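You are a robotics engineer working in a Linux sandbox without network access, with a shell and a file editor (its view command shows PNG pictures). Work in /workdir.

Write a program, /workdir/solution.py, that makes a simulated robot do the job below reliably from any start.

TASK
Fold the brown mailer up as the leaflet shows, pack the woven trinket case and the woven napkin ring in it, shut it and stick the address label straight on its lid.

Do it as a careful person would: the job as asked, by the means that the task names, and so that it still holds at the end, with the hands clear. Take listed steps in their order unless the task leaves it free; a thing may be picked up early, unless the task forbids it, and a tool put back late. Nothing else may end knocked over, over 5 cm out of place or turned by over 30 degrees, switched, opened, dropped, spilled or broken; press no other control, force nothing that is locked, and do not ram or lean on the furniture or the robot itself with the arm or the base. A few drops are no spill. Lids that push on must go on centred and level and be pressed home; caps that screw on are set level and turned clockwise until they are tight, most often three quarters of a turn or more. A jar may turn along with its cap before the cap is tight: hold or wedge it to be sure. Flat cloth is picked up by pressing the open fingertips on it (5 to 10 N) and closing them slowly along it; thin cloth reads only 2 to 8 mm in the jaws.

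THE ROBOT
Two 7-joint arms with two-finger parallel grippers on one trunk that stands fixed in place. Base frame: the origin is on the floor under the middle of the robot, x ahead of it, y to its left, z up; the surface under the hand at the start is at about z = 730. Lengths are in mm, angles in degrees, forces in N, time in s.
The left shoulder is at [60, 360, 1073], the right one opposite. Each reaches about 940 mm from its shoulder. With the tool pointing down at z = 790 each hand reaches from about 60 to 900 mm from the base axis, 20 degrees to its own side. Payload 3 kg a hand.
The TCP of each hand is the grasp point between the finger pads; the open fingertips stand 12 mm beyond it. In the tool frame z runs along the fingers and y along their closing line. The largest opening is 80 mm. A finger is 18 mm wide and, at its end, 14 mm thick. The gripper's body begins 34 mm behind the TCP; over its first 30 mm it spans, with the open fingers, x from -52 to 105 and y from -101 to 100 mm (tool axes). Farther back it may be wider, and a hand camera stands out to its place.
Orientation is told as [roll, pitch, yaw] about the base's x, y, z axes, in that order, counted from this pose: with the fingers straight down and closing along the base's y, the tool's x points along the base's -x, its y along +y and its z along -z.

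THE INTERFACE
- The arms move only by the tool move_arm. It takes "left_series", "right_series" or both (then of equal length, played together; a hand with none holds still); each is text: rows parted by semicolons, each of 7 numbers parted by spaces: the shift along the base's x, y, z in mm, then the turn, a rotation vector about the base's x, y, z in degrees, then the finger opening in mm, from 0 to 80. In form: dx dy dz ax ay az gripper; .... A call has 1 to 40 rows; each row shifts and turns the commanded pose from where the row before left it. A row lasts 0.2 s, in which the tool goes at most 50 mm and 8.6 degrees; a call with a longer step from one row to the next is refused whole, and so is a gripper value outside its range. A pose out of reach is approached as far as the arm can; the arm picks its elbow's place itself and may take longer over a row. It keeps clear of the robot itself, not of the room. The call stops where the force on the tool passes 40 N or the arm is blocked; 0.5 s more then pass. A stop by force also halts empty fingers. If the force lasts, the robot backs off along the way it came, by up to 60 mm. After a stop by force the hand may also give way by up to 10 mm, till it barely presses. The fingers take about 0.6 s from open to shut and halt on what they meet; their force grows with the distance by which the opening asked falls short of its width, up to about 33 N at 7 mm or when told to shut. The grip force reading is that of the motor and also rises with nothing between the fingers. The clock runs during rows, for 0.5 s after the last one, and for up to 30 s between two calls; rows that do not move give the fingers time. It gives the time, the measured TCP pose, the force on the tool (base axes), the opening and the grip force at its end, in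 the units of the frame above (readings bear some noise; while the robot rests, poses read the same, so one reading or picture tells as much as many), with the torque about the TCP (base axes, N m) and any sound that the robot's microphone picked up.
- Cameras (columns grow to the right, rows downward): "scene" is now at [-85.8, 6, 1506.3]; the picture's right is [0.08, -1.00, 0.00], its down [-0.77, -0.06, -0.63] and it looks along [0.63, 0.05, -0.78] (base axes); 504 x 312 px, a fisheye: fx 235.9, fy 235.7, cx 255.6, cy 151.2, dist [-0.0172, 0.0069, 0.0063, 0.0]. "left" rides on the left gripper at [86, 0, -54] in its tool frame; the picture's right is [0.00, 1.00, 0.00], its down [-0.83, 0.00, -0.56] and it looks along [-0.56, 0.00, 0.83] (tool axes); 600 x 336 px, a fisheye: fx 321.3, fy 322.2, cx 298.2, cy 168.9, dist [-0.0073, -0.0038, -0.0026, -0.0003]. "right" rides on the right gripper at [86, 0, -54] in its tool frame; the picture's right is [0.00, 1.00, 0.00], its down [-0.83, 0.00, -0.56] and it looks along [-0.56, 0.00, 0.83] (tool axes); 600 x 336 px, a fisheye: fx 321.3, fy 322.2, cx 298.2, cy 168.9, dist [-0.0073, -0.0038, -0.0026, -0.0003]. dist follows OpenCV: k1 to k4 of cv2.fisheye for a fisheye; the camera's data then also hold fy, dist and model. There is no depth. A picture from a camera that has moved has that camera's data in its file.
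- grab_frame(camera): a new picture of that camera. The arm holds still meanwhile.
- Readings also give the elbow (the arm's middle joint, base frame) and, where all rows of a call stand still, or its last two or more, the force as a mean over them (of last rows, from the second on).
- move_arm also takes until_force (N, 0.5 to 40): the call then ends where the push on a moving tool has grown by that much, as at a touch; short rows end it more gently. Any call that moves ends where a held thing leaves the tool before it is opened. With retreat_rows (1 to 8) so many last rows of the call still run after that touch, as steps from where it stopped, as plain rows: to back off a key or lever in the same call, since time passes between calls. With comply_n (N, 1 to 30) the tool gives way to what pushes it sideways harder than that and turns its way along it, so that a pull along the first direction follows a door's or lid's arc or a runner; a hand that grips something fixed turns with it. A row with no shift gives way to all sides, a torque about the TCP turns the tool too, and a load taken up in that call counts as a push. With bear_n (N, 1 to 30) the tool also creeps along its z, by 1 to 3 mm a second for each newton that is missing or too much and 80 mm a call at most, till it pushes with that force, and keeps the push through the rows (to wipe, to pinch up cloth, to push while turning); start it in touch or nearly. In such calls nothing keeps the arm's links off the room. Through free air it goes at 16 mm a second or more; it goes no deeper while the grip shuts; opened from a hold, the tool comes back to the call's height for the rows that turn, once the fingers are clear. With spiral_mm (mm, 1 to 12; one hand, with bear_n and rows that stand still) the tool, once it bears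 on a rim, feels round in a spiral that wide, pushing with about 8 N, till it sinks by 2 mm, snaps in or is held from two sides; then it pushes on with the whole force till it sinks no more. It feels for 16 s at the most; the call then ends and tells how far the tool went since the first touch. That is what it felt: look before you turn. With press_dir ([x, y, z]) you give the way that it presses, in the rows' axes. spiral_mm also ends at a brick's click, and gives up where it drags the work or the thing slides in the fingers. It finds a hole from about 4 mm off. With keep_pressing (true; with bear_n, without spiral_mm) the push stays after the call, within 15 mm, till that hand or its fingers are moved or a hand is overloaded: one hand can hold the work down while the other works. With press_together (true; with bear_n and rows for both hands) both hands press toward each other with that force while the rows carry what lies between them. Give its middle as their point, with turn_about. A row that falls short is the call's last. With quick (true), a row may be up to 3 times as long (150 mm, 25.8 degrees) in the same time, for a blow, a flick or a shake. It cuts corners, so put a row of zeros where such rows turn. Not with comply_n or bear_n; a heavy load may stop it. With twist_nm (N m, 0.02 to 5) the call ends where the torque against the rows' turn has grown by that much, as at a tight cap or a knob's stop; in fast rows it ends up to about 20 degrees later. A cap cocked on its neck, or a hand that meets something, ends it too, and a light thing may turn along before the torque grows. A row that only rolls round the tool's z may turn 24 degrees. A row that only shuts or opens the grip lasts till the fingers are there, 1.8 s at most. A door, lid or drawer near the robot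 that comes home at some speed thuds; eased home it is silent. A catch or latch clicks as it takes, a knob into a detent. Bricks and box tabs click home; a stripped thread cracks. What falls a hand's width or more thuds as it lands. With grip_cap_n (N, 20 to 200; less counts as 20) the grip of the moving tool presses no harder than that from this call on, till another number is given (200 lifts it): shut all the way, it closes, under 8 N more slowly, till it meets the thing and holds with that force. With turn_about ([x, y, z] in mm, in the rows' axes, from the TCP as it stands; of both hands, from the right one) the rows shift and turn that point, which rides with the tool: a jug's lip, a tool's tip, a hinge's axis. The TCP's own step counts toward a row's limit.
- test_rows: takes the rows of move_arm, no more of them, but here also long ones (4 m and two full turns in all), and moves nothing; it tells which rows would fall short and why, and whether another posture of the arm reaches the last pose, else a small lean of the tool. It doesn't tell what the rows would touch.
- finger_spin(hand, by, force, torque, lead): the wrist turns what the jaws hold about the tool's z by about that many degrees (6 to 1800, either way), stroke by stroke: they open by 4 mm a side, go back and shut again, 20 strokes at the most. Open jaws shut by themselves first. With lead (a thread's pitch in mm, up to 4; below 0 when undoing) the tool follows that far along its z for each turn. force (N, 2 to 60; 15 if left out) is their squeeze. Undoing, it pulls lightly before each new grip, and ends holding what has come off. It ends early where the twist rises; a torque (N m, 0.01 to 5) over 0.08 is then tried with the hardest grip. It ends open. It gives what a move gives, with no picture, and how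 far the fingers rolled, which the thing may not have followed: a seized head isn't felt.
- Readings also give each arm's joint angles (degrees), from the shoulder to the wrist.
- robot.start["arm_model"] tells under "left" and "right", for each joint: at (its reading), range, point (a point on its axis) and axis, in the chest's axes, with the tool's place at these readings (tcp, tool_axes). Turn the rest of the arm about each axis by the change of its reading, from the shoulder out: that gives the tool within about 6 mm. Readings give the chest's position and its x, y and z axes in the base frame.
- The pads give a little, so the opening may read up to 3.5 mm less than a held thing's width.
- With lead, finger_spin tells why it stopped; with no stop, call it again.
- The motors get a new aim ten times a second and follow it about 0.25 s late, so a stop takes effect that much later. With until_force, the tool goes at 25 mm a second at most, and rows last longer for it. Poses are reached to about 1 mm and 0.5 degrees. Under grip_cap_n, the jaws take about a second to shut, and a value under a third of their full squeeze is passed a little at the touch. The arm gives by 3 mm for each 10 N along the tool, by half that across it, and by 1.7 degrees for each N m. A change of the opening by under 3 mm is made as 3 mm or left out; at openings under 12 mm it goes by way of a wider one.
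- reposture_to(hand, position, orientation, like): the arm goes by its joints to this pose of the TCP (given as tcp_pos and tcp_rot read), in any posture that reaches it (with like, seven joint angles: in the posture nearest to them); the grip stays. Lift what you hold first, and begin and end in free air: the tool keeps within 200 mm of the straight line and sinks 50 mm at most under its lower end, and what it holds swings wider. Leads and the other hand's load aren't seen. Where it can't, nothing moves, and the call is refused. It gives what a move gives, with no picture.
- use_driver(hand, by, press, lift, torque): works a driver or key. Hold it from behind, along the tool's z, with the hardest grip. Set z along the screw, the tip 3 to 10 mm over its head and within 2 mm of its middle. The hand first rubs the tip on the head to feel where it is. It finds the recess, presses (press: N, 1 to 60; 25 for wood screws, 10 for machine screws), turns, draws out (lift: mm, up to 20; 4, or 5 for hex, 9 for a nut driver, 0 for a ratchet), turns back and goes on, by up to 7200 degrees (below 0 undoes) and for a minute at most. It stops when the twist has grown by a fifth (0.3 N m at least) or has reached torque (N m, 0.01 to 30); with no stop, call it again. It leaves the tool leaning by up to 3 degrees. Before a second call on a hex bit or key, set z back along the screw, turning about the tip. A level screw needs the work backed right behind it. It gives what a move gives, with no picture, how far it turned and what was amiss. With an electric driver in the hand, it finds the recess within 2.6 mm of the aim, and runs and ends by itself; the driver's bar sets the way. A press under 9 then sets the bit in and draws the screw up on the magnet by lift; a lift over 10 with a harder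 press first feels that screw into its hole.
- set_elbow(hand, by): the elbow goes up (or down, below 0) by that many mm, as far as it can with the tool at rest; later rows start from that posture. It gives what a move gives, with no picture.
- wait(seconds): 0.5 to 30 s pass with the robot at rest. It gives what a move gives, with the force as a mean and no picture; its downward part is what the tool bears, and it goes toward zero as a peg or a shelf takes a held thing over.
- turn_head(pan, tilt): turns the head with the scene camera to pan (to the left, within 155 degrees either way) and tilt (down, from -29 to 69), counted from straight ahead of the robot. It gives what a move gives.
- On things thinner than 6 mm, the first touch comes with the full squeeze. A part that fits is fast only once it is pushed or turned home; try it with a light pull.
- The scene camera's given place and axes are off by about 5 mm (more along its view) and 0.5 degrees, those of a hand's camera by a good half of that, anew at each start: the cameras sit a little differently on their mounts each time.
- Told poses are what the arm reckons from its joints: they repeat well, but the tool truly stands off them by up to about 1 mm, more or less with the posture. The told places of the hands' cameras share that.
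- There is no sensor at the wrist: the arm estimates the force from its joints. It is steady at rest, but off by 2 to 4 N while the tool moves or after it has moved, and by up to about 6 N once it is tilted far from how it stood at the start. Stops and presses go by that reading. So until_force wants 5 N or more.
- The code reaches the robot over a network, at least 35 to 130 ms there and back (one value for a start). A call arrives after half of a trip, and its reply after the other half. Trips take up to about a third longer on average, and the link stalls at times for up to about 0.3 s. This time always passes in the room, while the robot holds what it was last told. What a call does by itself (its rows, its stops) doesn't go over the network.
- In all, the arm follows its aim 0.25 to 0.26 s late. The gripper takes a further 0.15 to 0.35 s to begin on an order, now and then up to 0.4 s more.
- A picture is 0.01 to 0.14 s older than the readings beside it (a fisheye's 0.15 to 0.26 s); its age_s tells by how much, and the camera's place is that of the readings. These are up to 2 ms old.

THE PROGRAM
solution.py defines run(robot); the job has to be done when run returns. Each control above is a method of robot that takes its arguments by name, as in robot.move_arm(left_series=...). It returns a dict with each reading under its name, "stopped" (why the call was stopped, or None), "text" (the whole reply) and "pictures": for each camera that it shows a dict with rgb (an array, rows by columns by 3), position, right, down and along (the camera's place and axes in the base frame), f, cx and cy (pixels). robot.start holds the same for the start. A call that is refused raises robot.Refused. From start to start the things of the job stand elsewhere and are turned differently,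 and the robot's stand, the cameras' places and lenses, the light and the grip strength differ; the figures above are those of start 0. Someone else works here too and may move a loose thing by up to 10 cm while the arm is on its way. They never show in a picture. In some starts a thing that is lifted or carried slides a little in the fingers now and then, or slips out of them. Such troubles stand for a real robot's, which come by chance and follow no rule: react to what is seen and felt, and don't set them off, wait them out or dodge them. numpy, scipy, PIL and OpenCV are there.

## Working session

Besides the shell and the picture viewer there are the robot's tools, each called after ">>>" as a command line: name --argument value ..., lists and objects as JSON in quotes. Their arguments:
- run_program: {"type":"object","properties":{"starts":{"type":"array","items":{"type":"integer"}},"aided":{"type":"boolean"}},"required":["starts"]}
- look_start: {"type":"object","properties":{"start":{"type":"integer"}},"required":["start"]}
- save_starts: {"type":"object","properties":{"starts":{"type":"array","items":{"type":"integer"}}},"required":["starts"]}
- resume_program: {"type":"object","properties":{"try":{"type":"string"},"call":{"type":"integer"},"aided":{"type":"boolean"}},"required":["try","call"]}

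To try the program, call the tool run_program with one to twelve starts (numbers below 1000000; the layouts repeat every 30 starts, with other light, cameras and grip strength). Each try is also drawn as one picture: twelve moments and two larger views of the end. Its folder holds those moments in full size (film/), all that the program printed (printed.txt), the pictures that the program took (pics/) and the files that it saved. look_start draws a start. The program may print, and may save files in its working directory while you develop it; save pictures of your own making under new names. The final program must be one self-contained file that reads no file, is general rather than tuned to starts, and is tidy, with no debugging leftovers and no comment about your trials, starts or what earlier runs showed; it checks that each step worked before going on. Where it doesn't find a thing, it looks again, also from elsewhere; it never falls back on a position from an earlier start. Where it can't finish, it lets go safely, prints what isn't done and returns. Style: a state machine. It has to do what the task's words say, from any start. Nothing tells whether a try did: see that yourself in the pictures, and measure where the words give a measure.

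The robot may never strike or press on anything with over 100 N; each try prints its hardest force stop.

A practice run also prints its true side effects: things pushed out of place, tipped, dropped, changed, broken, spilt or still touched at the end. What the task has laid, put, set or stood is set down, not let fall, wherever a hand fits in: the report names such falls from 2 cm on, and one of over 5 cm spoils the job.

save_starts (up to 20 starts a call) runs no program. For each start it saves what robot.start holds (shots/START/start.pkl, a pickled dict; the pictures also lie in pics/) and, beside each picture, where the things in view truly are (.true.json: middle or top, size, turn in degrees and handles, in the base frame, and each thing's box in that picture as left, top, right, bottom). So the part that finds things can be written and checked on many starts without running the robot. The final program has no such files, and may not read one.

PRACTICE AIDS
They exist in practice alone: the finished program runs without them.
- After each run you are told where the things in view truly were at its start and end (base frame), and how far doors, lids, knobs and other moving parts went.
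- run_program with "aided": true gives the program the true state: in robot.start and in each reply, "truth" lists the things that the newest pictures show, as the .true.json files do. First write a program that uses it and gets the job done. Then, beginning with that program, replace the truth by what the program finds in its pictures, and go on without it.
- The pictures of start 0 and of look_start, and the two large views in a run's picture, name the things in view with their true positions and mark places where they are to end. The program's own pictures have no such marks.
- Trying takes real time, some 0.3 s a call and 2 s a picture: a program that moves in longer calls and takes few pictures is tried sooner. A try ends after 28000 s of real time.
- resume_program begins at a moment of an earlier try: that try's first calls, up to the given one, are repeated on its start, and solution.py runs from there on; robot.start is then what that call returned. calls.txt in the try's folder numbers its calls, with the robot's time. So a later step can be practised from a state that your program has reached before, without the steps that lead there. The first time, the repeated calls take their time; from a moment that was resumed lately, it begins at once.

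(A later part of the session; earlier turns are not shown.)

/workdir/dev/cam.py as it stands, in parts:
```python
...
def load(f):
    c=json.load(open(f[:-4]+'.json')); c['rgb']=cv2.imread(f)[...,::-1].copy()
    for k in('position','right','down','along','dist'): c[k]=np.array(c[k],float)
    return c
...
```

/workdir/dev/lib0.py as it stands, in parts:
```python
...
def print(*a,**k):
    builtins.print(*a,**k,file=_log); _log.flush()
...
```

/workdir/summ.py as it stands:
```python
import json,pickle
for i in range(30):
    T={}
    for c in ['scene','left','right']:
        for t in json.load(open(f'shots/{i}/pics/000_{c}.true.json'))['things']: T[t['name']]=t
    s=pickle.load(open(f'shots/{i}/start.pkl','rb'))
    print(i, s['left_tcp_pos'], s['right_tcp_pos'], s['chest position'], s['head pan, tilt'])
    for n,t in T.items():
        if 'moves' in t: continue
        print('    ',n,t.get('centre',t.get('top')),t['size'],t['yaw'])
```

View /workdir/start0/pics/000_scene.png

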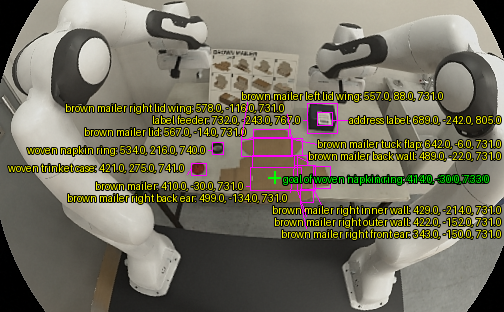

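```bash
cd /workdir; ls pics runs/003_start0/pics runs/004_start0/pics runs/010_start0 runs/010_start0/pics; python3 -c "
import json
d=json.load(open('shots/0/pics/000_scene.true.json'))
for t in (d if isinstance(d,list) else d.get('things',d)): print(t)
"; python3 summ.py; cat dev/cam.py dev/kin.py dev/mont.py dev/L
```

```text
pics:
a.png
b.png
m0.png
m1.png
m2.png
s0.png

runs/003_start0/pics:
000_left.json
000_left.png
000_right.json
000_right.png
000_scene.json
000_scene.png
002_right.json
002_right.png
004_right.json
004_right.png
006_right.json
006_right.png
009_right.json
009_right.png
011_right.json
011_right.png
013_right.json
013_right.png
016_right.json
016_right.png
018_right.json
018_right.png
020_right.json
020_right.png
022_right.json
022_right.png
025_left.json
025_left.png

runs/004_start0/pics:
000_left.json
000_left.png
000_right.json
000_right.png
000_scene.json
000_scene.png
094_scene.json
094_scene.png
095_right.json
095_right.png

runs/010_start0:
calls.txt
film
film.png
log.txt
pics
printed.txt
solution.py

runs/010_start0/pics:
000_left.json
000_left.png
000_right.json
000_right.png
000_scene.json
000_scene.png
003_right.json
003_right.png
027_scene.json
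027_scene.png
028_right.json
028_right.png
{'name': 'brown mailer', 'centre': [410.0, -30.0, 731.0], 'size': [186.0, 103.0, 3.0], 'yaw': -84.0, 'tilt': 0, 'foot_top_z': [730.0, 733.0], 'box': [250, 167, 301, 190]}
{'name': 'woven trinket case', 'centre': [421.0, 275.0, 741.0], 'size': [56.0, 56.0, 22.0], 'yaw': -167.0, 'tilt': 0, 'foot_top_z': [730.0, 752.0], 'box': [191, 163, 206, 175]}
{'name': 'brown mailer inside', 'top': [414.0, -30.0, 733.0], 'size': [142.0, 76.0], 'yaw': -84.0}
{'name': 'woven napkin ring', 'centre': [534.0, 216.0, 740.0], 'size': [50.0, 52.0, 21.0], 'yaw': 26.0, 'tilt': 0, 'foot_top_z': [730.0, 751.0], 'box': [212, 142, 223, 154]}
{'name': 'address label', 'centre': [689.0, -242.0, 805.0], 'size': [60.0, 80.0, 0.0], 'yaw': -92.0, 'tilt': 0, 'foot_top_z': [805.0, 806.0], 'box': [317, 112, 332, 125]}
{'name': 'label feeder', 'centre': [732.0, -243.0, 767.0], 'size': [120.0, 118.0, 75.0], 'yaw': -92.0, 'tilt': 0, 'foot_top_z': [730.0, 805.0], 'box': [307, 103, 337, 133]}
{'name': 'brown mailer right lid wing', 'centre': [578.0, -116.0, 731.0], 'handles': [[590.0, -134.0, 731.0]], 'moves': 'turns', 'axis': [-0.99, -0.1, 0.0], 'pivot': [574.0, -96.0, 731.0], 'now': 0.0, 'shut_open': [90.0, 0.0], 'box': [291, 138, 302, 155]}
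{'name': 'brown mailer right back ear', 'centre': [499.0, -134.0, 731.0], 'handles': [[497.0, -151.0, 731.0]], 'moves': 'turns', 'axis': [-0.99, -0.1, 0.0], 'pivot': [499.0, -112.0, 731.0], 'now': 0.0, 'shut_open': [90.0, 0.0], 'box': [294, 155, 307, 165]}
{'name': 'brown mailer right inner wall', 'centre': [429.0, -214.0, 731.0], 'handles': [[431.0, -234.0, 731.0]], 'moves': 'turns', 'axis': [-0.99, -0.1, 0.0], 'pivot': [426.0, -187.0, 731.0], 'now': -0.0, 'shut_open': [90.0, 0.0], 'box': [313, 166, 330, 188]}
{'name': 'brown mailer right wall top', 'centre': [425.0, -183.0, 731.0], 'moves': 'turns', 'axis': [-0.99, -0.1, 0.0], 'pivot': [425.0, -180.0, 731.0], 'now': -0.0, 'shut_open': [90.0, 0.0]}
{'name': 'brown mailer right outer wall', 'centre': [422.0, -152.0, 731.0], 'moves': 'turns', 'axis': [-0.99, -0.1, 0.0], 'pivot': [419.0, -123.0, 731.0], 'now': -0.0, 'shut_open': [90.0, 0.0], 'box': [297, 165, 315, 190]}
{'name': 'brown mailer lid', 'centre': [567.0, -14.0, 731.0], 'moves': 'turns', 'axis': [0.1, -0.99, 0.0], 'pivot': [518.0, -19.0, 731.0], 'now': -0.0, 'shut_open': [90.0, 0.0], 'box': [253, 137, 292, 156]}
{'name': 'brown mailer tuck flap', 'centre': [642.0, -6.0, 731.0], 'handles': [[659.0, -5.0, 731.0]], 'moves': 'turns', 'axis': [0.1, -0.99, 0.0], 'pivot': [617.0, -9.0, 731.0], 'now': -0.0, 'shut_open': [90.0, 0.0], 'box': [253, 129, 288, 138]}
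{'name': 'brown mailer back wall', 'centre': [489.0, -22.0, 731.0], 'moves': 'turns', 'axis': [0.1, -0.99, 0.0], 'pivot': [461.0, -25.0, 731.0], 'now': -0.0, 'shut_open': [90.0, 0.0], 'box': [252, 155, 297, 167]}
{'name': 'brown mailer right front ear', 'centre': [343.0, -150.0, 731.0], 'handles': [[349.0, -167.0, 731.0]], 'moves': 'turns', 'axis': [-0.99, -0.1, 0.0], 'pivot': [339.0, -128.0, 731.0], 'now': -0.0, 'shut_open': [90.0, 0.0], 'box': [300, 189, 313, 202]}
{'name': 'brown mailer left lid wing', 'centre': [557.0, 88.0, 731.0], 'handles': [[565.0, 108.0, 731.0]], 'moves': 'turns', 'axis': [0.99, 0.1, 0.0], 'pivot': [557.0, 67.0, 731.0], 'now': 0.0, 'shut_open': [90.0, 0.0], 'box': [241, 139, 253, 156]}
0 [624.6, 314.4, 1047.3] [591.0, -221.7, 999.2] [0.1, 0.0, 1073.0] [4.4, 50.9]
     brown mailer [410.0, -30.0, 731.0] [186.0, 103.0, 3.0] -84.0
     woven trinket case [421.0, 275.0, 741.0] [56.0, 56.0, 22.0] -167.0
     brown mailer inside [414.0, -30.0, 733.0] [142.0, 76.0] -84.0
     woven napkin ring [534.0, 216.0, 740.0] [50.0, 52.0, 21.0] 26.0
     address label [689.0, -242.0, 805.0] [60.0, 80.0, 0.0] -92.0
     label feeder [732.0, -243.0, 767.0] [120.0, 118.0, 75.0] -92.0
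1 [597.4, 258.4, 989.1] [535.2, -148.2, 1068.6] [-0.1, 0.2, 1073.1] [-2.6, 53.9]
     brown mailer [610.0, 26.0, 731.0] [186.0, 103.0, 3.0] 87.0
     woven trinket case [454.0, 262.0, 741.0] [56.0, 56.0, 22.0] -156.0
     brown mailer inside [606.0, 26.0, 733.0] [142.0, 76.0] 87.0
     woven napkin ring [611.0, 315.0, 740.0] [50.0, 52.0, 21.0] -141.0
     address label [531.0, -378.0, 805.0] [60.0, 80.0, 0.0] -63.0
2 [526.0, 280.9, 1036.6] [528.9, -128.1, 1046.5] [-0.0, 0.0, 1072.9] [16.9, 39.5]
     brown mailer [386.0, -5.0, 731.0] [186.0, 103.0, 3.0] -50.0
     woven trinket case [605.0, 314.0, 741.0] [56.0, 56.0, 22.0] 91.0
     brown mailer inside [389.0, -3.0, 733.0] [142.0, 76.0] -50.0
     woven napkin ring [492.0, 381.0, 740.0] [50.0, 52.0, 21.0] 28.0
     address label [525.0, -267.0, 805.0] [60.0, 80.0, 0.0] -61.0
     label feeder [563.0, -246.0, 767.0] [120.0, 118.0, 75.0] -61.0
3 [522.2, 257.6, 1043.7] [592.5, -225.2, 1012.8] [-0.1, 0.1, 1072.8] [-2.5, 39.1]
     brown mailer [368.0, -38.0, 731.0] [186.0, 103.0, 3.0] -101.0
     woven trinket case [431.0, 275.0, 741.0] [56.0, 56.0, 22.0] 37.0
     brown mailer inside [372.0, -39.0, 733.0] [142.0, 76.0] -101.0
     woven napkin ring [586.0, 223.0, 740.0] [50.0, 52.0, 21.0] -129.0
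     address label [477.0, -337.0, 805.0] [60.0, 80.0, 0.0] -108.0
     label feeder [518.0, -350.0, 767.0] [120.0, 118.0, 75.0] -108.0
     leaflet [791.0, -52.0, 863.0] [420.0, 193.0, 265.0] -96.0
4 [556.1, 238.1, 1005.1] [489.5, -269.7, 1042.4] [0.3, -0.1, 1073.0] [-13.7, 59.2]
     brown mailer [397.0, -54.0, 731.0] [186.0, 103.0, 3.0] -93.0
     woven trinket case [322.0, 227.0, 741.0] [56.0, 56.0, 22.0] 58.0
     brown mailer inside [401.0, -54.0, 733.0] [142.0, 76.0] -93.0
     woven napkin ring [515.0, 232.0, 740.0] [50.0, 52.0, 21.0] -118.0
     address label [387.0, -434.0, 805.0] [60.0, 80.0, 0.0] -101.0
     label feeder [429.0, -442.0, 767.0] [120.0, 118.0, 75.0] -101.0
5 [507.3, 368.7, 1016.8] [681.0, -127.5, 1066.1] [0.0, -0.2, 1073.0] [14.7, 53.1]
     brown mailer [484.0, 20.0, 731.0] [186.0, 103.0, 3.0] -114.0
     woven trinket case [609.0, 377.0, 741.0] [56.0, 56.0, 22.0] -122.0
     brown mailer inside [487.0, 18.0, 733.0] [142.0, 76.0] -114.0
     woven napkin ring [515.0, 342.0, 740.0] [50.0, 52.0, 21.0] 43.0
     address label [628.0, -257.0, 805.0] [60.0, 80.0, 0.0] -77.0
     label feeder [670.0, -247.0, 767.0] [120.0, 118.0, 75.0] -77.0
6 [545.4, 335.4, 1061.5] [540.1, -120.4, 1033.8] [0.2, -0.1, 1072.9] [10.1, 42.3]
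     brown mailer [512.0, 32.0, 731.0] [186.0, 103.0, 3.0] -102.0
     woven trinket case [609.0, 308.0, 741.0] [56.0, 56.0, 22.0] -114.0
     brown mailer inside [516.0, 31.0, 733.0] [142.0, 76.0] -102.0
     woven napkin ring [449.0, 258.0, 740.0] [50.0, 52.0, 21.0] 131.0
     address label [588.0, -306.0, 805.0] [60.0, 80.0, 0.0] -97.0
     label feeder [631.0, -312.0, 767.0] [120.0, 118.0, 75.0] -97.0
7 [543.4, 309.4, 1030.0] [497.8, -154.8, 975.3] [0.1, -0.1, 1073.1] [-2.8, 52.5]
     brown mailer [469.0, -28.0, 731.0] [186.0, 103.0, 3.0] -87.0
     woven trinket case [650.0, 278.0, 741.0] [56.0, 56.0, 22.0] 180.0
     brown mailer inside [473.0, -27.0, 733.0] [142.0, 76.0] -87.0
     woven napkin ring [660.0, 369.0, 740.0] [50.0, 52.0, 21.0] 125.0
     address label [711.0, -253.0, 805.0] [60.0, 80.0, 0.0] -53.0
     label feeder [745.0, -227.0, 767.0] [120.0, 118.0, 75.0] -53.0
8 [524.1, 343.1, 1038.8] [540.8, -175.7, 1047.5] [-0.2, 0.0, 1073.1] [-6.3, 55.6]
     brown mailer [444.0, 18.0, 731.0] [186.0, 103.0, 3.0] -122.0
     woven trinket case [615.0, 271.0, 741.0] [56.0, 56.0, 22.0] -90.0
     brown mailer inside [447.0, 16.0, 733.0] [142.0, 76.0] -122.0
     woven napkin ring [492.0, 325.0, 740.0] [50.0, 52.0, 21.0] 134.0
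     address label [450.0, -346.0, 805.0] [60.0, 80.0, 0.0] -80.0
     label feeder [492.0, -339.0, 767.0] [120.0, 118.0, 75.0] -80.0
9 [551.4, 317.8, 987.1] [609.4, -157.3, 1013.3] [0.1, -0.2, 1073.0] [19.3, 57.3]
     brown mailer [486.0, 32.0, 731.0] [186.0, 103.0, 3.0] -66.0
     woven trinket case [586.0, 332.0, 741.0] [56.0, 56.0, 22.0] 96.0
     brown mailer inside [490.0, 34.0, 733.0] [142.0, 76.0] -66.0
     woven napkin ring [486.0, 348.0, 740.0] [50.0, 52.0, 21.0] 73.0
     address label [523.0, -302.0, 805.0] [60.0, 80.0, 0.0] -75.0
     label feeder [565.0, -291.0, 767.0] [120.0, 118.0, 75.0] -75.0
10 [552.0, 229.5, 1050.1] [494.2, -244.9, 980.7] [0.0, -0.0, 1073.0] [-9.4, 52.0]
     brown mailer [387.0, -66.0, 731.0] [186.0, 103.0, 3.0] -103.0
     woven trinket case [566.0, 305.0, 741.0] [56.0, 56.0, 22.0] -110.0
     brown mailer inside [391.0, -67.0, 733.0] [142.0, 76.0] -103.0
     woven napkin ring [426.0, 247.0, 740.0] [50.0, 52.0, 21.0] -10.0
     address label [467.0, -346.0, 805.0] [60.0, 80.0, 0.0] -70.0
     label feeder [508.0, -331.0, 767.0] [120.0, 118.0, 75.0] -70.0
11 [469.8, 253.1, 1010.5] [580.7, -236.8, 1030.0] [0.1, -0.0, 1073.1] [-2.7, 50.9]
     brown mailer [487.0, -50.0, 731.0] [186.0, 103.0, 3.0] -93.0
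     woven trinket case [639.0, 194.0, 741.0] [56.0, 56.0, 22.0] 121.0
     brown mailer inside [491.0, -50.0, 733.0] [142.0, 76.0] -93.0
     woven napkin ring [647.0, 286.0, 740.0] [50.0, 52.0, 21.0] -92.0
     address label [522.0, -323.0, 805.0] [60.0, 80.0, 0.0] -113.0
     label feeder [561.0, -339.0, 767.0] [120.0, 118.0, 75.0] -113.0
12 [440.6, 306.0, 971.7] [568.2, -153.0, 1066.3] [0.1, -0.0, 1073.2] [1.0, 50.9]
     brown mailer [509.0, 83.0, 731.0] [186.0, 103.0, 3.0] 164.0
     woven trinket case [654.0, 245.0, 741.0] [56.0, 56.0, 22.0] -92.0
     brown mailer inside [508.0, 79.0, 733.0] [142.0, 76.0] 164.0
     woven napkin ring [568.0, 240.0, 740.0] [50.0, 52.0, 21.0] -71.0
     address label [640.0, -255.0, 805.0] [60.0, 80.0, 0.0] -115.0
     label feeder [679.0, -273.0, 767.0] [120.0, 118.0, 75.0] -115.0
13 [530.5, 346.6, 973.1] [543.3, -103.9, 1062.9] [-0.0, -0.0, 1073.2] [14.5, 53.1]
     brown mailer [552.0, 26.0, 731.0] [186.0, 103.0, 3.0] 3.0
     woven trinket case [578.0, 342.0, 741.0] [56.0, 56.0, 22.0] -22.0
     brown mailer inside [552.0, 30.0, 733.0] [142.0, 76.0] 3.0
     woven napkin ring [394.0, 310.0, 740.0] [50.0, 52.0, 21.0] -106.0
     address label [665.0, -166.0, 805.0] [60.0, 80.0, 0.0] -93.0
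     label feeder [708.0, -168.0, 767.0] [120.0, 118.0, 75.0] -93.0
14 [551.2, 205.2, 1055.5] [569.0, -284.6, 1018.8] [-0.2, -0.1, 1073.1] [-10.6, 55.1]
     brown mailer [397.0, -55.0, 731.0] [186.0, 103.0, 3.0] -105.0
     woven trinket case [676.0, 191.0, 741.0] [56.0, 56.0, 22.0] -106.0
     brown mailer inside [401.0, -56.0, 733.0] [142.0, 76.0] -105.0
     woven napkin ring [563.0, 184.0, 740.0] [50.0, 52.0, 21.0] 71.0
     address label [461.0, -329.0, 805.0] [60.0, 80.0, 0.0] -73.0
     label feeder [502.0, -316.0, 767.0] [120.0, 118.0, 75.0] -73.0
15 [555.1, 382.9, 1014.8] [498.8, -139.2, 977.4] [-0.1, -0.1, 1073.1] [11.6, 45.3]
     brown mailer [509.0, -19.0, 731.0] [186.0, 103.0, 3.0] 63.0
     woven trinket case [516.0, 403.0, 741.0] [56.0, 56.0, 22.0] -109.0
     brown mailer inside [506.0, -17.0, 733.0] [142.0, 76.0] 63.0
     woven napkin ring [384.0, 353.0, 740.0] [50.0, 52.0, 21.0] 18.0
     address label [602.0, -240.0, 805.0] [60.0, 80.0, 0.0] -85.0
     label feeder [644.0, -237.0, 767.0] [120.0, 118.0, 75.0] -85.0
16 [491.6, 336.9, 1013.0] [532.9, -196.4, 1073.3] [-0.1, 0.0, 1073.0] [0.9, 52.3]
     brown mailer [441.0, 0.0, 731.0] [186.0, 103.0, 3.0] -92.0
     woven trinket case [489.0, 316.0, 741.0] [56.0, 56.0, 22.0] 160.0
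     brown mailer inside [445.0, -1.0, 733.0] [142.0, 76.0] -92.0
     woven napkin ring [690.0, 290.0, 740.0] [50.0, 52.0, 21.0] 143.0
     address label [676.0, -205.0, 805.0] [60.0, 80.0, 0.0] -113.0
     label feeder [716.0, -221.0, 767.0] [120.0, 118.0, 75.0] -113.0
17 [594.3, 355.5, 980.9] [663.5, -181.4, 1014.8] [0.1, 0.0, 1072.9] [-3.0, 55.0]
     brown mailer [429.0, 20.0, 731.0] [186.0, 103.0, 3.0] -110.0
     woven trinket case [578.0, 261.0, 741.0] [56.0, 56.0, 22.0] -82.0
     brown mailer inside [432.0, 19.0, 733.0] [142.0, 76.0] -110.0
     woven napkin ring [471.0, 399.0, 740.0] [50.0, 52.0, 21.0] -64.0
     address label [529.0, -264.0, 805.0] [60.0, 80.0, 0.0] -105.0
     label feeder [570.0, -275.0, 767.0] [120.0, 118.0, 75.0] -105.0
     leaflet [805.0, -45.0, 863.0] [420.0, 193.0, 265.0] -95.0
18 [573.8, 268.7, 1042.2] [545.4, -198.9, 980.1] [0.2, -0.0, 1072.8] [9.3, 52.1]
     brown mailer [432.0, -3.0, 731.0] [186.0, 103.0, 3.0] 26.0
     woven trinket case [529.0, 282.0, 741.0] [56.0, 56.0, 22.0] 152.0
     brown mailer inside [430.0, 0.0, 733.0] [142.0, 76.0] 26.0
     woven napkin ring [748.0, 223.0, 740.0] [50.0, 52.0, 21.0] 14.0
     address label [561.0, -226.0, 805.0] [60.0, 80.0, 0.0] -121.0
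     label feeder [598.0, -248.0, 767.0] [120.0, 118.0, 75.0] -121.0
     leaflet [848.0, -43.0, 863.0] [420.0, 193.0, 265.0] -92.0
19 [625.3, 126.8, 1019.4] [527.9, -359.0, 1070.8] [-0.0, 0.0, 1072.9] [-6.2, 37.9]
     brown mailer [419.0, -54.0, 731.0] [186.0, 103.0, 3.0] -117.0
     woven trinket case [623.0, 129.0, 741.0] [56.0, 56.0, 22.0] -9.0
     brown mailer inside [422.0, -56.0, 733.0] [142.0, 76.0] -117.0
     woven napkin ring [674.0, 37.0, 740.0] [50.0, 52.0, 21.0] -81.0
     address label [586.0, -322.0, 805.0] [60.0, 80.0, 0.0] -119.0
     leaflet [848.0, 26.0, 863.0] [420.0, 193.0, 265.0] -85.0
     label feeder [623.0, -343.0, 767.0] [120.0, 118.0, 75.0] -119.0
20 [540.2, 262.2, 982.6] [569.2, -147.2, 989.1] [0.0, 0.0, 1073.0] [-1.6, 51.8]
     brown mailer [461.0, -12.0, 731.0] [186.0, 103.0, 3.0] -117.0
     woven trinket case [440.0, 251.0, 741.0] [56.0, 56.0, 22.0] -120.0
     brown mailer inside [465.0, -14.0, 733.0] [142.0, 76.0] -117.0
     woven napkin ring [695.0, 302.0, 740.0] [50.0, 52.0, 21.0] 161.0
     address label [613.0, -329.0, 805.0] [60.0, 80.0, 0.0] -69.0
     label feeder [653.0, -314.0, 767.0] [120.0, 118.0, 75.0] -69.0
21 [606.2, 262.5, 975.0] [518.3, -286.7, 1009.2] [-0.2, 0.1, 1073.0] [-11.4, 54.6]
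     brown mailer [545.0, -71.0, 731.0] [186.0, 103.0, 3.0] 62.0
     woven trinket case [464.0, 148.0, 741.0] [56.0, 56.0, 22.0] -40.0
     brown mailer inside [541.0, -69.0, 733.0] [142.0, 76.0] 62.0
     woven napkin ring [624.0, 256.0, 740.0] [50.0, 52.0, 21.0] -25.0
     address label [499.0, -373.0, 805.0] [60.0, 80.0, 0.0] -90.0
     label feeder [542.0, -373.0, 767.0] [120.0, 118.0, 75.0] -90.0
22 [420.7, 395.0, 1004.9] [485.2, -1.4, 996.1] [0.1, -0.3, 1073.0] [-12.2, 50.8]
     brown mailer [379.0, 125.0, 731.0] [186.0, 103.0, 3.0] -85.0
     woven trinket case [579.0, 410.0, 741.0] [56.0, 56.0, 22.0] -10.0
     brown mailer inside [383.0, 126.0, 733.0] [142.0, 76.0] -85.0
     woven napkin ring [618.0, 302.0, 740.0] [50.0, 52.0, 21.0] -169.0
     address label [494.0, -205.0, 805.0] [60.0, 80.0, 0.0] -109.0
23 [415.2, 304.4, 1004.1] [638.3, -13.2, 1012.2] [0.1, -0.1, 1072.9] [5.5, 52.0]
     brown mailer [376.0, 153.0, 731.0] [186.0, 103.0, 3.0] -90.0
     woven trinket case [546.0, 373.0, 741.0] [56.0, 56.0, 22.0] 39.0
     brown mailer inside [380.0, 153.0, 733.0] [142.0, 76.0] -90.0
     woven napkin ring [648.0, 365.0, 740.0] [50.0, 52.0, 21.0] -64.0
     address label [435.0, -253.0, 805.0] [60.0, 80.0, 0.0] -105.0
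     leaflet [841.0, 130.0, 863.0] [420.0, 193.0, 265.0] -87.0
24 [609.2, 271.5, 981.4] [486.4, -234.2, 990.9] [0.1, -0.0, 1072.9] [-8.0, 38.5]
     brown mailer [601.0, -61.0, 731.0] [186.0, 103.0, 3.0] -72.0
     woven trinket case [659.0, 304.0, 741.0] [56.0, 56.0, 22.0] 60.0
     brown mailer inside [605.0, -60.0, 733.0] [142.0, 76.0] -72.0
     woven napkin ring [707.0, 210.0, 740.0] [50.0, 52.0, 21.0] 35.0
     address label [755.0, -342.0, 805.0] [60.0, 80.0, 0.0] -61.0
25 [575.8, 395.1, 986.7] [407.2, -51.9, 1074.9] [0.0, -0.0, 1073.0] [17.9, 62.5]
     brown mailer [361.0, 90.0, 731.0] [186.0, 103.0, 3.0] -104.0
     woven trinket case [363.0, 390.0, 741.0] [56.0, 56.0, 22.0] 35.0
     brown mailer inside [365.0, 89.0, 733.0] [142.0, 76.0] -104.0
     woven napkin ring [530.0, 282.0, 740.0] [50.0, 52.0, 21.0] 101.0
     address label [534.0, -292.0, 805.0] [60.0, 80.0, 0.0] -71.0
26 [480.7, 68.3, 1035.5] [465.1, -328.7, 1006.6] [-0.2, 0.0, 1073.0] [-32.1, 60.3]
     brown mailer [478.0, -143.0, 731.0] [186.0, 103.0, 3.0] -76.0
     woven trinket case [703.0, 146.0, 741.0] [56.0, 56.0, 22.0] 69.0
     brown mailer inside [482.0, -142.0, 733.0] [142.0, 76.0] -76.0
     woven napkin ring [410.0, 136.0, 740.0] [50.0, 52.0, 21.0] 62.0
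     address label [521.0, -448.0, 805.0] [60.0, 80.0, 0.0] -103.0
     label feeder [563.0, -458.0, 767.0] [120.0, 118.0, 75.0] -103.0
27 [560.6, 379.3, 1024.4] [655.5, -105.0, 1040.3] [0.1, 0.0, 1073.0] [12.5, 39.8]
     brown mailer [528.0, 65.0, 731.0] [186.0, 103.0, 3.0] 165.0
     woven trinket case [644.0, 331.0, 741.0] [56.0, 56.0, 22.0] -32.0
     brown mailer inside [527.0, 61.0, 733.0] [142.0, 76.0] 165.0
     woven napkin ring [396.0, 272.0, 740.0] [50.0, 52.0, 21.0] 135.0
     address label [625.0, -268.0, 805.0] [60.0, 80.0, 0.0] -60.0
     label feeder [663.0, -247.0, 767.0] [120.0, 118.0, 75.0] -60.0
     leaflet [864.0, 74.0, 863.0] [420.0, 193.0, 265.0] -89.0
28 [613.5, 211.3, 998.9] [507.1, -196.0, 1058.3] [0.2, 0.0, 1072.7] [12.7, 52.2]
     brown mailer [454.0, -8.0, 731.0] [186.0, 103.0, 3.0] -177.0
     woven trinket case [560.0, 168.0, 741.0] [56.0, 56.0, 22.0] 29.0
     brown mailer inside [454.0, -12.0, 733.0] [142.0, 76.0] -177.0
     woven napkin ring [417.0, 141.0, 740.0] [50.0, 52.0, 21.0] 134.0
     address label [503.0, -355.0, 805.0] [60.0, 80.0, 0.0] -90.0
     label feeder [546.0, -355.0, 767.0] [120.0, 118.0, 75.0] -90.0
29 [509.4, 275.6, 997.4] [537.0, -92.4, 983.4] [0.0, 0.0, 1073.0] [-5.0, 47.0]
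     brown mailer [404.0, 3.0, 731.0] [186.0, 103.0, 3.0] -104.0
     woven trinket case [553.0, 268.0, 741.0] [56.0, 56.0, 22.0] -6.0
     brown mailer inside [408.0, 2.0, 733.0] [142.0, 76.0] -104.0
     woven napkin ring [464.0, 394.0, 740.0] [50.0, 52.0, 21.0] -22.0
     address label [506.0, -271.0, 805.0] [60.0, 80.0, 0.0] -108.0
     label feeder [547.0, -285.0, 767.0] [120.0, 118.0, 75.0] -108.0
import numpy as np, cv2, json
def load(f):
    c=json.load(open(f[:-4]+'.json')); c['rgb']=cv2.imread(f)[...,::-1].copy()
    for k in('position','right','down','along','dist'): c[k]=np.array(c[k],float)
    return c
def project(c,P):
    d=np.asarray(P,float)-c['position']; x=d@c['right'];y=d@c['down'];z=d@c['along']
    r=np.hypot(x,y)+1e-9; th=np.arctan2(r,z); k=c['dist']; t2=th*th
    td=th*(1+t2*(k[0]+t2*(k[1]+t2*(k[2]+t2*k[3]))))
    td=np.where(th>1.35,10,td)
    return np.stack([c['cx']+c['f']*td*x/r,c['cy']+c['fy']*td*y/r],-1)
def ray(c,uv):
    uv=np.asarray(uv,float); x=(uv[...,0]-c['cx'])/c['f'];y=(uv[...,1]-c['cy'])/c['fy']; td=np.hypot(x,y)+1e-12; th=td.copy();k=c['dist']
    for i in range(8):
        t2=th*th; th=td/(1+t2*(k[0]+t2*(k[1]+t2*(k[2]+t2*k[3]))))
    s=np.sin(th)/td
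    return (x*s)[...,None]*c['right']+(y*s)[...,None]*c['down']+np.cos(th)[...,None]*c['along']
def onz(c,uv,z):
    d=ray(c,uv); return c['position']+d*((z-c['position'][2])/d[...,2])[...,None]
def rect(c,o,ex,ey,ur,vr,s):
    u=np.arange(ur[0],ur[1],1/s);v=np.arange(vr[1],vr[0],-1/s)
    P=np.asarray(o,float)+u[None,:,None]*np.asarray(ex)+v[:,None,None]*np.asarray(ey)
    m=project(c,P).astype(np.float32)
    return cv2.remap(c['rgb'],m[...,0],m[...,1],cv2.INTER_CUBIC)
def grid(im,ur,vr,s,st=20):
    im=im.copy()
    for u in range(int(np.ceil(ur[0]/st))*st,int(ur[1]),st):
        x=int((u-ur[0])*s); im[:,x]=im[:,x]*0.7+np.array([0,0,255])*0.3; cv2.putText(im,str(u),(x+1,10),0,0.35,(255,0,0),1)
    for v in range(int(np.ceil(vr[0]/st))*st+st,int(vr[1]),st):
        y=int((vr[1]-v)*s); im[y]=im[y]*0.7+np.array([0,0,255])*0.3; cv2.putText(im,str(v),(1,y-1),0,0.35,(255,0,0),1)
    return im
import numpy as np, pickle
from lib0 import *
S=pickle.load(open('/workdir/shots/0/start.pkl','rb'))
AM=S['arm_model']; CH=np.array([0,0,1073.])
def rod(a,t):
    K=np.array([[0,-a[2],a[1]],[a[2],0,-a[0]],[-a[1],a[0],0]]); return np.eye(3)+np.sin(t)*K+(1-np.cos(t))*K@K
def fk(h,q):
    m=AM[h]; R=np.eye(3); t=np.zeros(3); ax=[];pt=[]
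    for i in range(7):
        a=np.array(m['axis'][i]);a/=np.linalg.norm(a); p=np.array(m['point'][i])+CH
        ax.append(R@a); pt.append(R@p+t)
        Ri=rod(a,np.radians(q[i]-m['at'][i])); t=t+R@(p-Ri@p); R=R@Ri
    return R@(np.array(m['tcp'])+CH)+t, R@np.array(m['tool_axes']).T, np.array(ax), np.array(pt)
def ik(h,p,Rt,q0=None,it=150):
    m=AM[h]; rg=np.array(m['range']); q=np.array(m['at'] if q0 is None else q0,float)
    for k in range(it):
        P,R,ax,pt=fk(h,q)
        e=np.r_[(p-P)/1000,Rot.from_matrix(Rt@R.T).as_rotvec()*0.3]
        J=np.vstack([np.cross(ax,(P-pt)/1000).T,ax.T*0.3])
        Ji=J.T@np.linalg.inv(J@J.T+1e-5*np.eye(6))
        lo=(q-rg[:,0]);hi=(rg[:,1]-q)
        g=(np.exp(-lo/12)-np.exp(-hi/12))*0.3; g[2]-=np.radians(q[2])*0.01; g[4]-=np.radians(q[4])*0.01
        dq=Ji@e; n=np.abs(dq).max(); dq*=min(1,0.2/(n+1e-9))
        dq+= (np.eye(7)-Ji@J)@g*(1 if k<it-8 else 0)
        q=np.clip(q+np.degrees(dq),rg[:,0],rg[:,1])
    P,R,ax,pt=fk(h,q)
    err=np.linalg.norm(p-P)+np.degrees(np.linalg.norm(Rot.from_matrix(Rt@R.T).as_rotvec()))
    return q,err,np.minimum(q-rg[:,0],rg[:,1]-q).min(),pt
if __name__=='__main__':
    np.set_printoptions(precision=0,suppress=True)
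    print(fk('right',[124.3, 51.4, -47.2, 169.3, -0.1, -32.9, 85.7])[0])
    for x in(320,400,480,560,640):
        for nm,z,cam in [('down',(0,0,-1),(0,-1,0)),('in30',(0,.5,-.87),(0,1,0)),('in30c',(0,.5,-.87),(0,-1,0)),('in60',(0,.87,-.5),(0,1,0)),('in90',(0,1,0),(0,0,1)),('fw30',(.5,0,-.87),(-1,0,0)),('fw45',(.7,0,-.7),(1,0,0)),('bk45',(-.7,0,-.7),(-1,0,0))]:
            q=None
            for s in(0.3,0.6,1):
                Rt=tool(z,cam); rv=Rot.from_matrix(Rt@rpy(0,0,90).T).as_rotvec(); 
                q,e,m,pt=ik('right',V(x,-80,760),Rot.from_rotvec(rv*s).as_matrix()@rpy(0,0,90),q,60)
            print(x,nm,q,'err %.0f margin %.0f'%(e,m),pt[3])
import sys,cv2,numpy as np,glob,os
# usage: mont.py out scale cols files...
def mont(out,files,scale=1.0,cols=2,flip=True):
    ims=[]
    for f in files:
        im=cv2.imread(f)
        if flip and 'scene' not in f and 'film' not in f: im=im[::-1,::-1].copy()
        im=cv2.resize(im,None,fx=scale,fy=scale,interpolation=cv2.INTER_CUBIC if scale>1 else cv2.INTER_AREA)
        cv2.putText(im,os.path.basename(f)[:-4],(3,14),0,0.5,(0,255,255),1)
        ims.append(im)
    H=max(i.shape[0] for i in ims);W=max(i.shape[1] for i in ims)
    ims=[np.pad(i,((0,H-i.shape[0]),(0,W-i.shape[1]),(0,0))) for i in ims]
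    while len(ims)%cols: ims.append(ims[0]*0)
    cv2.imwrite(out,np.vstack([np.hstack(ims[r:r+cols]) for r in range(0,len(ims),cols)]))
if __name__=='__main__': mont(sys.argv[1],sys.argv[4:],float(sys.argv[2]),int(sys.argv[3]))
#!/bin/bash
cd /workdir; date +%T; for r in $(ls runs | tail -${2:-1}); do d=runs/$r; echo "== $r"; cat $d/log.txt | cut -c1-${1:-200}; tail -5 $d/printed.txt; done
```

View /workdir/pics/m1.png

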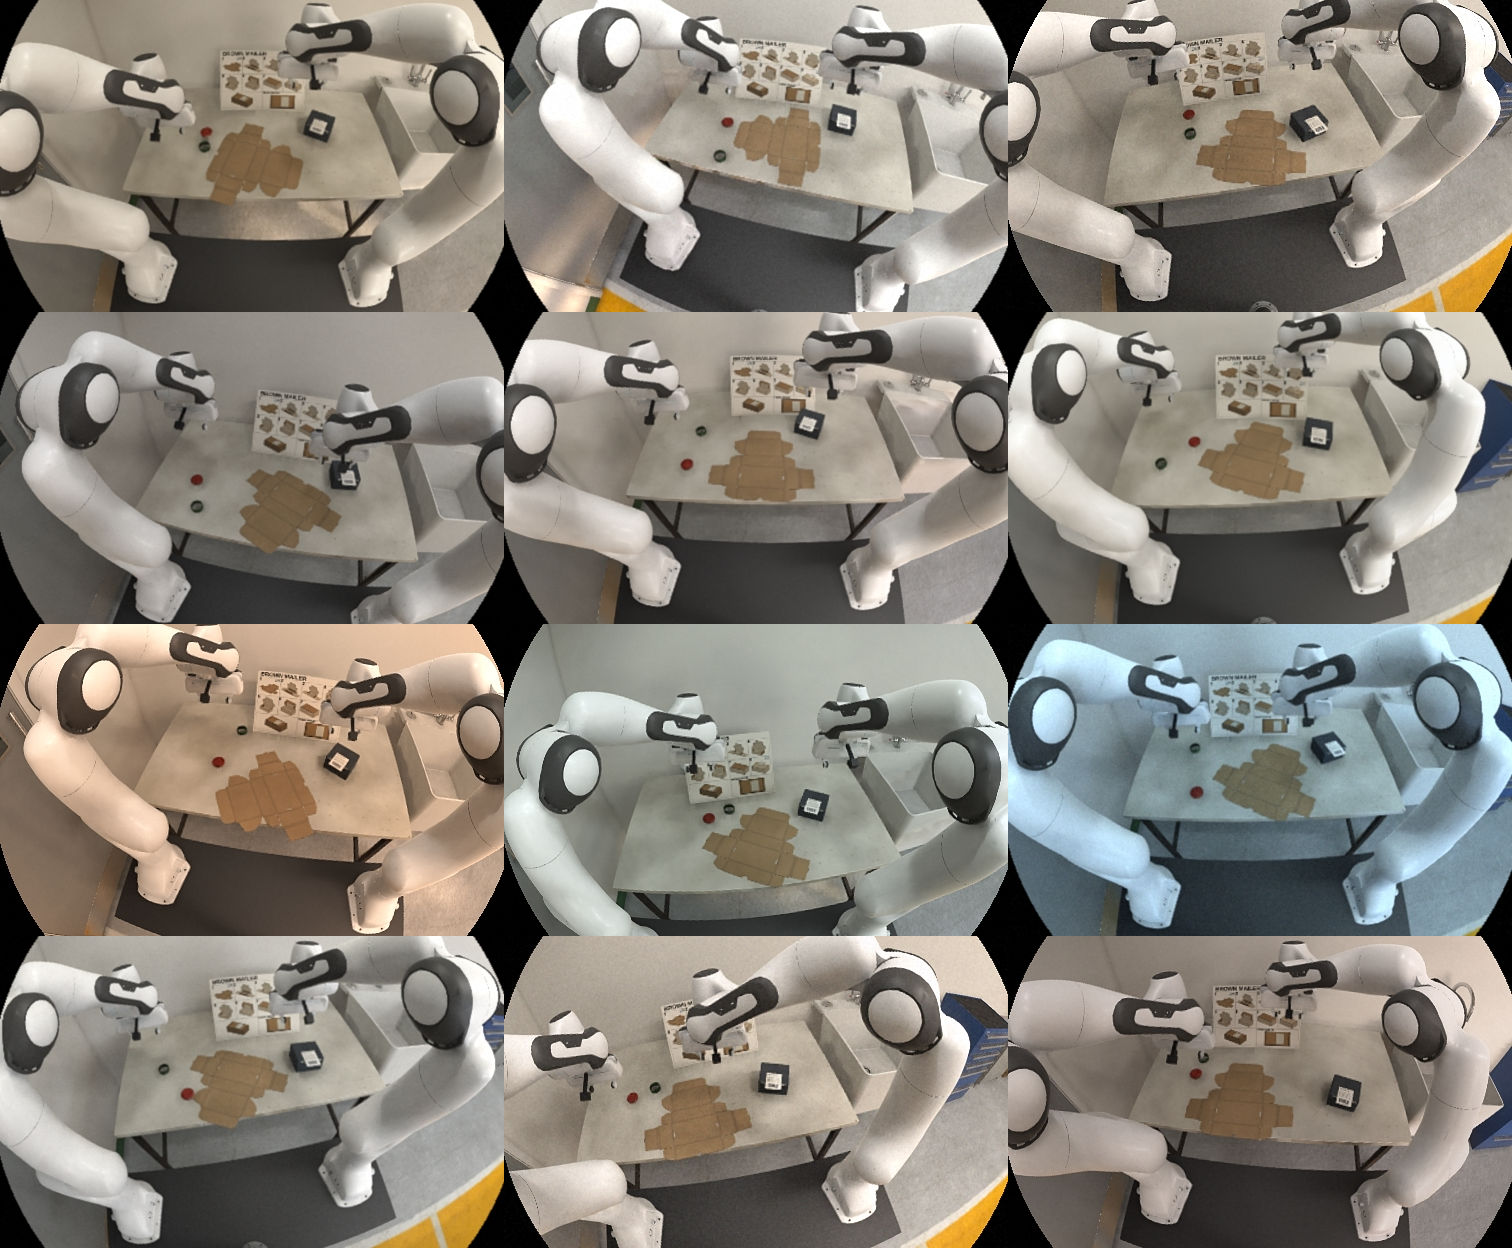

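```bash
cd /workdir; cat runs/010_start0/log.txt | cut -c1-260; cat runs/010_start0/solution.py | sed -n '95,200p'
```

```text
  t5.2 l cmd [434.8  22.8 880. ] pos [433.8, 22.8, 880.0] rot [0.1, 0.1, -173.4] F [0.3, -1.7, -0.9] gap 50.0 stop None
  t5.2 r cmd [ 433.7 -263.8  880. ] pos [433.6, -263.8, 880.5] rot [0.0, -0.3, 95.5] F [0.7, -1.7, 2.1] gap 40.0 stop None
hold Fr[-0.4 -0.1  2.2] r[235.   -0.3 150.7] | 410 -31 731 -84 0  
first Fr[ -1.3 -11.   -0.5] r[220.9   0.1  17.4] | 410 -30 731 -84 0  Rinner=0.6 Router=1.4 Rtop=0.7
rel Fr[0.5 0.8 0.8] r[224.8  -0.   17.8] | 410 -30 731 -84 0  Rinner=0.6 Router=0.9 Rtop=0.9
push Fr[-0.2 -6.3  1.8] r[221.2   0.4  13.1] | 410 -30 731 -84 0  Rinner=0.6 Router=0.9 Rtop=0.9
th2 Fr[  0.2 -10.8   0. ] r[220.8   0.6  17.2] | 410 -30 731 -84 0  Rinner=0.9 Router=2.6 Rtop=1.3
th4 Fr[  0.  -10.4   0.8] r[220.    0.2  21.6] | 410 -30 731 -84 0  Rinner=3.2 Router=2.5 Rtop=3.5
th6 Fr[ 0.5 -8.7 -0.9] r[219.3   0.3  25.8] | 410 -30 731 -84 0  Rinner=6.7 Router=1.3 Rtop=6.9
th8 Fr[-0.9 -7.3  0.2] r[218.3   0.5  30.1] | 410 -30 731 -84 0  Rinner=8.9 Router=1.2 Rtop=9.1
th12 Fr[-0.5 -4.2  0.8] r[215.7   0.9  38.1] | 410 -30 731 -84 0  Rinner=11.1 Router=3.0 Rtop=11.5
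th16 Fr[ 0.3 -3.4 -1. ] r[213.9   0.8  46.1] | 410 -30 731 -84 0  Rinner=10.5 Router=7.6 Rtop=11.1
th20 Fr[-0.4 -4.   0.1] r[211.    1.   54.4] | 410 -30 731 -84 0  Rinner=10.7 Router=11.5 Rtop=11.5
th30 Fr[ 0.3 -1.8 -1.3] r[202.1   0.8  72.6] | 410 -30 731 -84 0  Rinner=10.4 Router=21.7 Rtop=11.4
th40 Fr[ 0.3 -3.   0. ] r[190.5   0.6  89.1] | 410 -31 731 -84 0  Rinner=9.9 Router=31.8 Rtop=10.9
rel Fr[-0.8  0.4  1.5] r[231.    0.8  89.1] | 410 -31 731 -84 0  Rinner=-0.3 Router=7.8 Rtop=-0.6
  t39.2 r cmd [ 292.7 -112.3  810. ] pos [293.0, -113.5, 810.2] rot [0.0, -0.3, 5.7] F [-0.6, -2.7, 1.5] gap 0.0 stop None
push Fr[-4.9 -3.1  0.9] r[  71.4 -116.     1.4] | 411 -31 731 -84 0  Router=7.8
to5 Fr[-3.3 -0.5 -1. ] r[  70.8 -115.3    6.9] | 411 -31 731 -84 0  front=2.4 Router=7.9
to10 Fr[-1.4 -0.1 -1.9] r[  70.9 -114.8   11.9] | 412 -31 731 -84 0  front=1.8 Router=7.9
to20 Fr[-0.1 -0.6  0.1] r[  70.6 -112.2   21. ] | 412 -31 731 -83 0  front=1.3 Router=7.9
to40 Fr[-1.3 -1.4 -0.7] r[  70.9 -103.5   38.4] | 412 -31 731 -84 0  front=1.3 Router=7.9 Rtop=-0.6
to60 Fr[-0.6 -0.6  0. ] r[ 70.5 -89.6  51.7] | 412 -31 731 -84 0  front=1.3 Router=7.9 Rtop=-0.6
   back to 30 Fr[ 1.9 -0.9  1.8] r[  70.9 -110.9   30.3] | 412 -32 732 -84 0  front=1.3 Router=7.9 Rtop=-0.6
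to80 Fr[-1.6 -0.3  0.4] r[ 71.1 -71.8  58.5] | 412 -32 732 -84 0  front=1.3 Rinner=-0.3 Router=7.9 Rtop=-0.6
   back to 30 Fr[ 1.1 -1.2  2. ] r[  70.6 -111.1   30.5] | 412 -32 732 -84 0  front=1.3 Router=7.9 Rtop=-0.6
to90 Fr[-2.1 -1.2  1.4] r[ 71.2 -62.3  58.8] | 412 -32 732 -84 0  front=1.3 Rinner=-0.3 Router=7.9 Rtop=-0.6
   back to 30 Fr[ 0.1 -0.8  1.9] r[  71.1 -110.3   30.1] | 412 -32 732 -84 0  front=1.3 Router=7.9 Rtop=-0.6
to100 Fr[-2.9 -1.4  1.8] r[ 71.5 -54.   59.2] | 412 -32 732 -84 0  front=1.3 Rinner=-0.3 Router=7.9 Rtop=-0.6
   back to 30 Fr[-0.6 -0.1  2.4] r[  71.6 -110.4   30.5] | 412 -32 732 -84 0  front=1.3 Router=7.9 Rtop=-0.6
to110 Fr[-2.8 -1.7  1.2] r[ 70.9 -46.9  56.7] | 412 -32 732 -84 0  front=1.3 Rinner=-0.3 Router=7.9 Rtop=-0.6
   back to 40 Fr[ 0.9 -0.6  0.3] r[  71.6 -105.5   38.7] | 412 -32 732 -84 0  front=1.3 Router=7.9 Rtop=-0.6
to120 Fr[-1.1  0.7  1.5] r[ 71.7 -39.4  54.3] | 412 -32 732 -84 0  front=1.2 Rinner=-0.3 Router=7.9 Rtop=-0.6
   back to 50 Fr[0.8 0.  0.5] r[ 71.3 -98.5  45.5] | 412 -32 732 -84 0  front=1.2 Lwing=0.2 Router=7.9 Rtop=-0.6
to130 Fr[-1.2 -1.   1.8] r[ 71.  -32.7  49.2] | 412 -32 732 -84 0  front=1.2 Lwing=0.2 Rinner=-0.3 Router=7.9 Rtop=-0.6
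   back to 60 Fr[-0.5  0.2  0.3] r[ 71.3 -90.5  51.9] | 412 -32 732 -84 0  front=1.2 Lwing=0.2 Router=7.9 Rtop=-0.6
to140 Fr[-1.3 -0.7  1. ] r[ 71.  -27.1  43.5] | 412 -32 732 -84 0  front=1.2 Lwing=0.2 Rinner=-0.3 Router=7.9 Rtop=-0.6
   back to 70 Fr[ 1.7 -0.5  2.2] r[ 70.9 -81.5  56.2] | 412 -32 732 -84 0  front=1.2 Lwing=0.2 Router=7.9 Rtop=-0.6
wait Fr[ 1.8 -0.5  2.1] r[ 71.1 -81.3  56.1] | 412 -32 732 -84 0  front=1.2 Lwing=0.2 Router=8.0 Rtop=-0.6
    go(L,-50,30,22); go(L,-50,30,9,step=1.5); S('hold')
    go(R,228,0,20)
    Lh=212-93.3
    def arc(th,pre,w0=12): t=math.radians(th); return (93.3+(Lh-pre)*math.cos(t)+9,0,w0+Lh*math.sin(t))
    seq(R,[(226,0,12),(218.5,0,12),arc(2.5,3.5)],step=1.5); S('first')
    seq(R,[(224,0,17)],step=1.5); S('rel')
    seq(R,[(224,0,12),(218.5,0,12)],step=1.5); S('push')
    for th in [2,4,6,8,12,16,20,30,40]:
        seq(R,[arc(th,3+min(th,10)*0.1)],step=1.5); S('th%d'%th)
    go(R,230,0,b.p[R][2]-730); S('rel')
    go(R,230,0,120)
    b.play({R:b.path(R,[(F.p(150,-140,120),F.R(0,0,45),0),(F.p(70,-125,80),F.R(0,0,0))])})
    b.pic('scene'); b.pic(R)
    go(R,70,-125,0)
    def pt(th,pre=2,ov=12):
        t=math.radians(th)
        if th<=90: return (70,-51.5-(57-pre)*math.cos(t)-9-1.4*math.sin(t),12.3+1.4+57*math.sin(t)-ov)
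        r=57-ov
        return (70,-51.5-r*math.cos(t)-1.4*math.sin(t)-9,12.3+1.4+r*math.sin(t)-1.4*math.cos(t))
    seq(R,[pt(0)],step=1.5); S('push')
    cur=0
    for top in [5,10,20,40,60,80,90,100,110,120,130,140]:
        seq(R,[pt(t,2 if t<50 else 0) for t in np.arange(cur,top+.1,2.5 if top<=60 else 5)]); S('to%d'%top)
        cur=top
        if top==60:
            seq(L,[(-50,30,30),(-60,100,30),(-60,100,20)]); go(L,-60,100,9,step=1.5)
        if top>=60:
            cur=max(30,top-70)
            seq(R,[pt(t,0) for t in np.arange(top,cur-.1,-10)]); S('   back to %d'%cur)
    b.last=robot.wait(seconds=10); S('wait')
```

```bash
cd /workdir; python3 - <<'E'
import cv2,numpy as np
a=cv2.imread('runs/010_start0/pics/003_right.png')[::-1,::-1]; b=cv2.imread('runs/010_start0/pics/028_right.png')[::-1,::-1]
f=cv2.imread('runs/010_start0/film/'+sorted(__import__('os').listdir('runs/010_start0/film'))[4])
print(f.shape,sorted(__import__('os').listdir('runs/010_start0/film')))
top=np.hstack([a,b]); f=cv2.resize(f,(1200,int(f.shape[0]*1200/f.shape[1])))
cv2.imwrite('pics/a.png',np.vstack([top,f]))
E
python3 -c "
import pickle
S=pickle.load(open('/workdir/shots/0/start.pkl','rb'));print(S.keys());print(S['arm_model']['right'])"
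```

```text
(400, 640, 3) ['00_0s.png', '01_14s.png', '02_20s.png', '03_31s.png', '04_39s.png', '05_45s.png', '06_59s.png', '07_65s.png', '08_77s.png', '09_89s.png', '10_96s.png', '11_106s.png']
dict_keys(['stopped', 'text', 'clock', 'left_tcp_pos', 'left_tcp_rot', 'left_wrist_force', 'left_torque', 'left_finger_gap', 'left_grasp_force', 'left_joint angles', 'left_elbow', 'right_tcp_pos', 'right_tcp_rot', 'right_wrist_force', 'right_torque', 'right_finger_gap', 'right_grasp_force', 'right_joint angles', 'right_elbow', 'chest position', 'chest axes', 'head pan, tilt', 'pictures', 'arm_model'])
{'at': [8.92, 4.86, 5.75, 123.72, -0.61, 51.4, 15.05], 'range': [[-164.0, 164.0], [-99.0, 99.0], [-164.0, 164.0], [6.0, 174.0], [-164.0, 164.0], [-33.0, 179.0], [-209.0, 119.0]], 'point': [[60.0, -360.0, 0.0], [60.0, -360.0, 0.0], [86.4, -355.9, 314.9], [166.0, -335.0, 307.9], [505.9, -244.6, 133.1], [505.9, -244.6, 133.1], [590.9, -221.8, 26.2]], 'axis': [[0.0, 0.0, 1.0], [-0.155, 0.9879, 0.0], [0.0837, 0.0131, 0.9964], [-0.2529, 0.9675, 0.0085], [0.7552, 0.2029, -0.6233], [-0.2593, 0.9658, 0.0002], [0.0008, 0.0004, -1.0]], 'slides': [False, False, False, False, False, False, False], 'tcp': [591.0, -221.7, -73.8], 'tool_axes': [[-1.0, 0.0004, -0.0008], [0.0004, 1.0, 0.0004], [0.0008, 0.0004, -1.0]]}
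```

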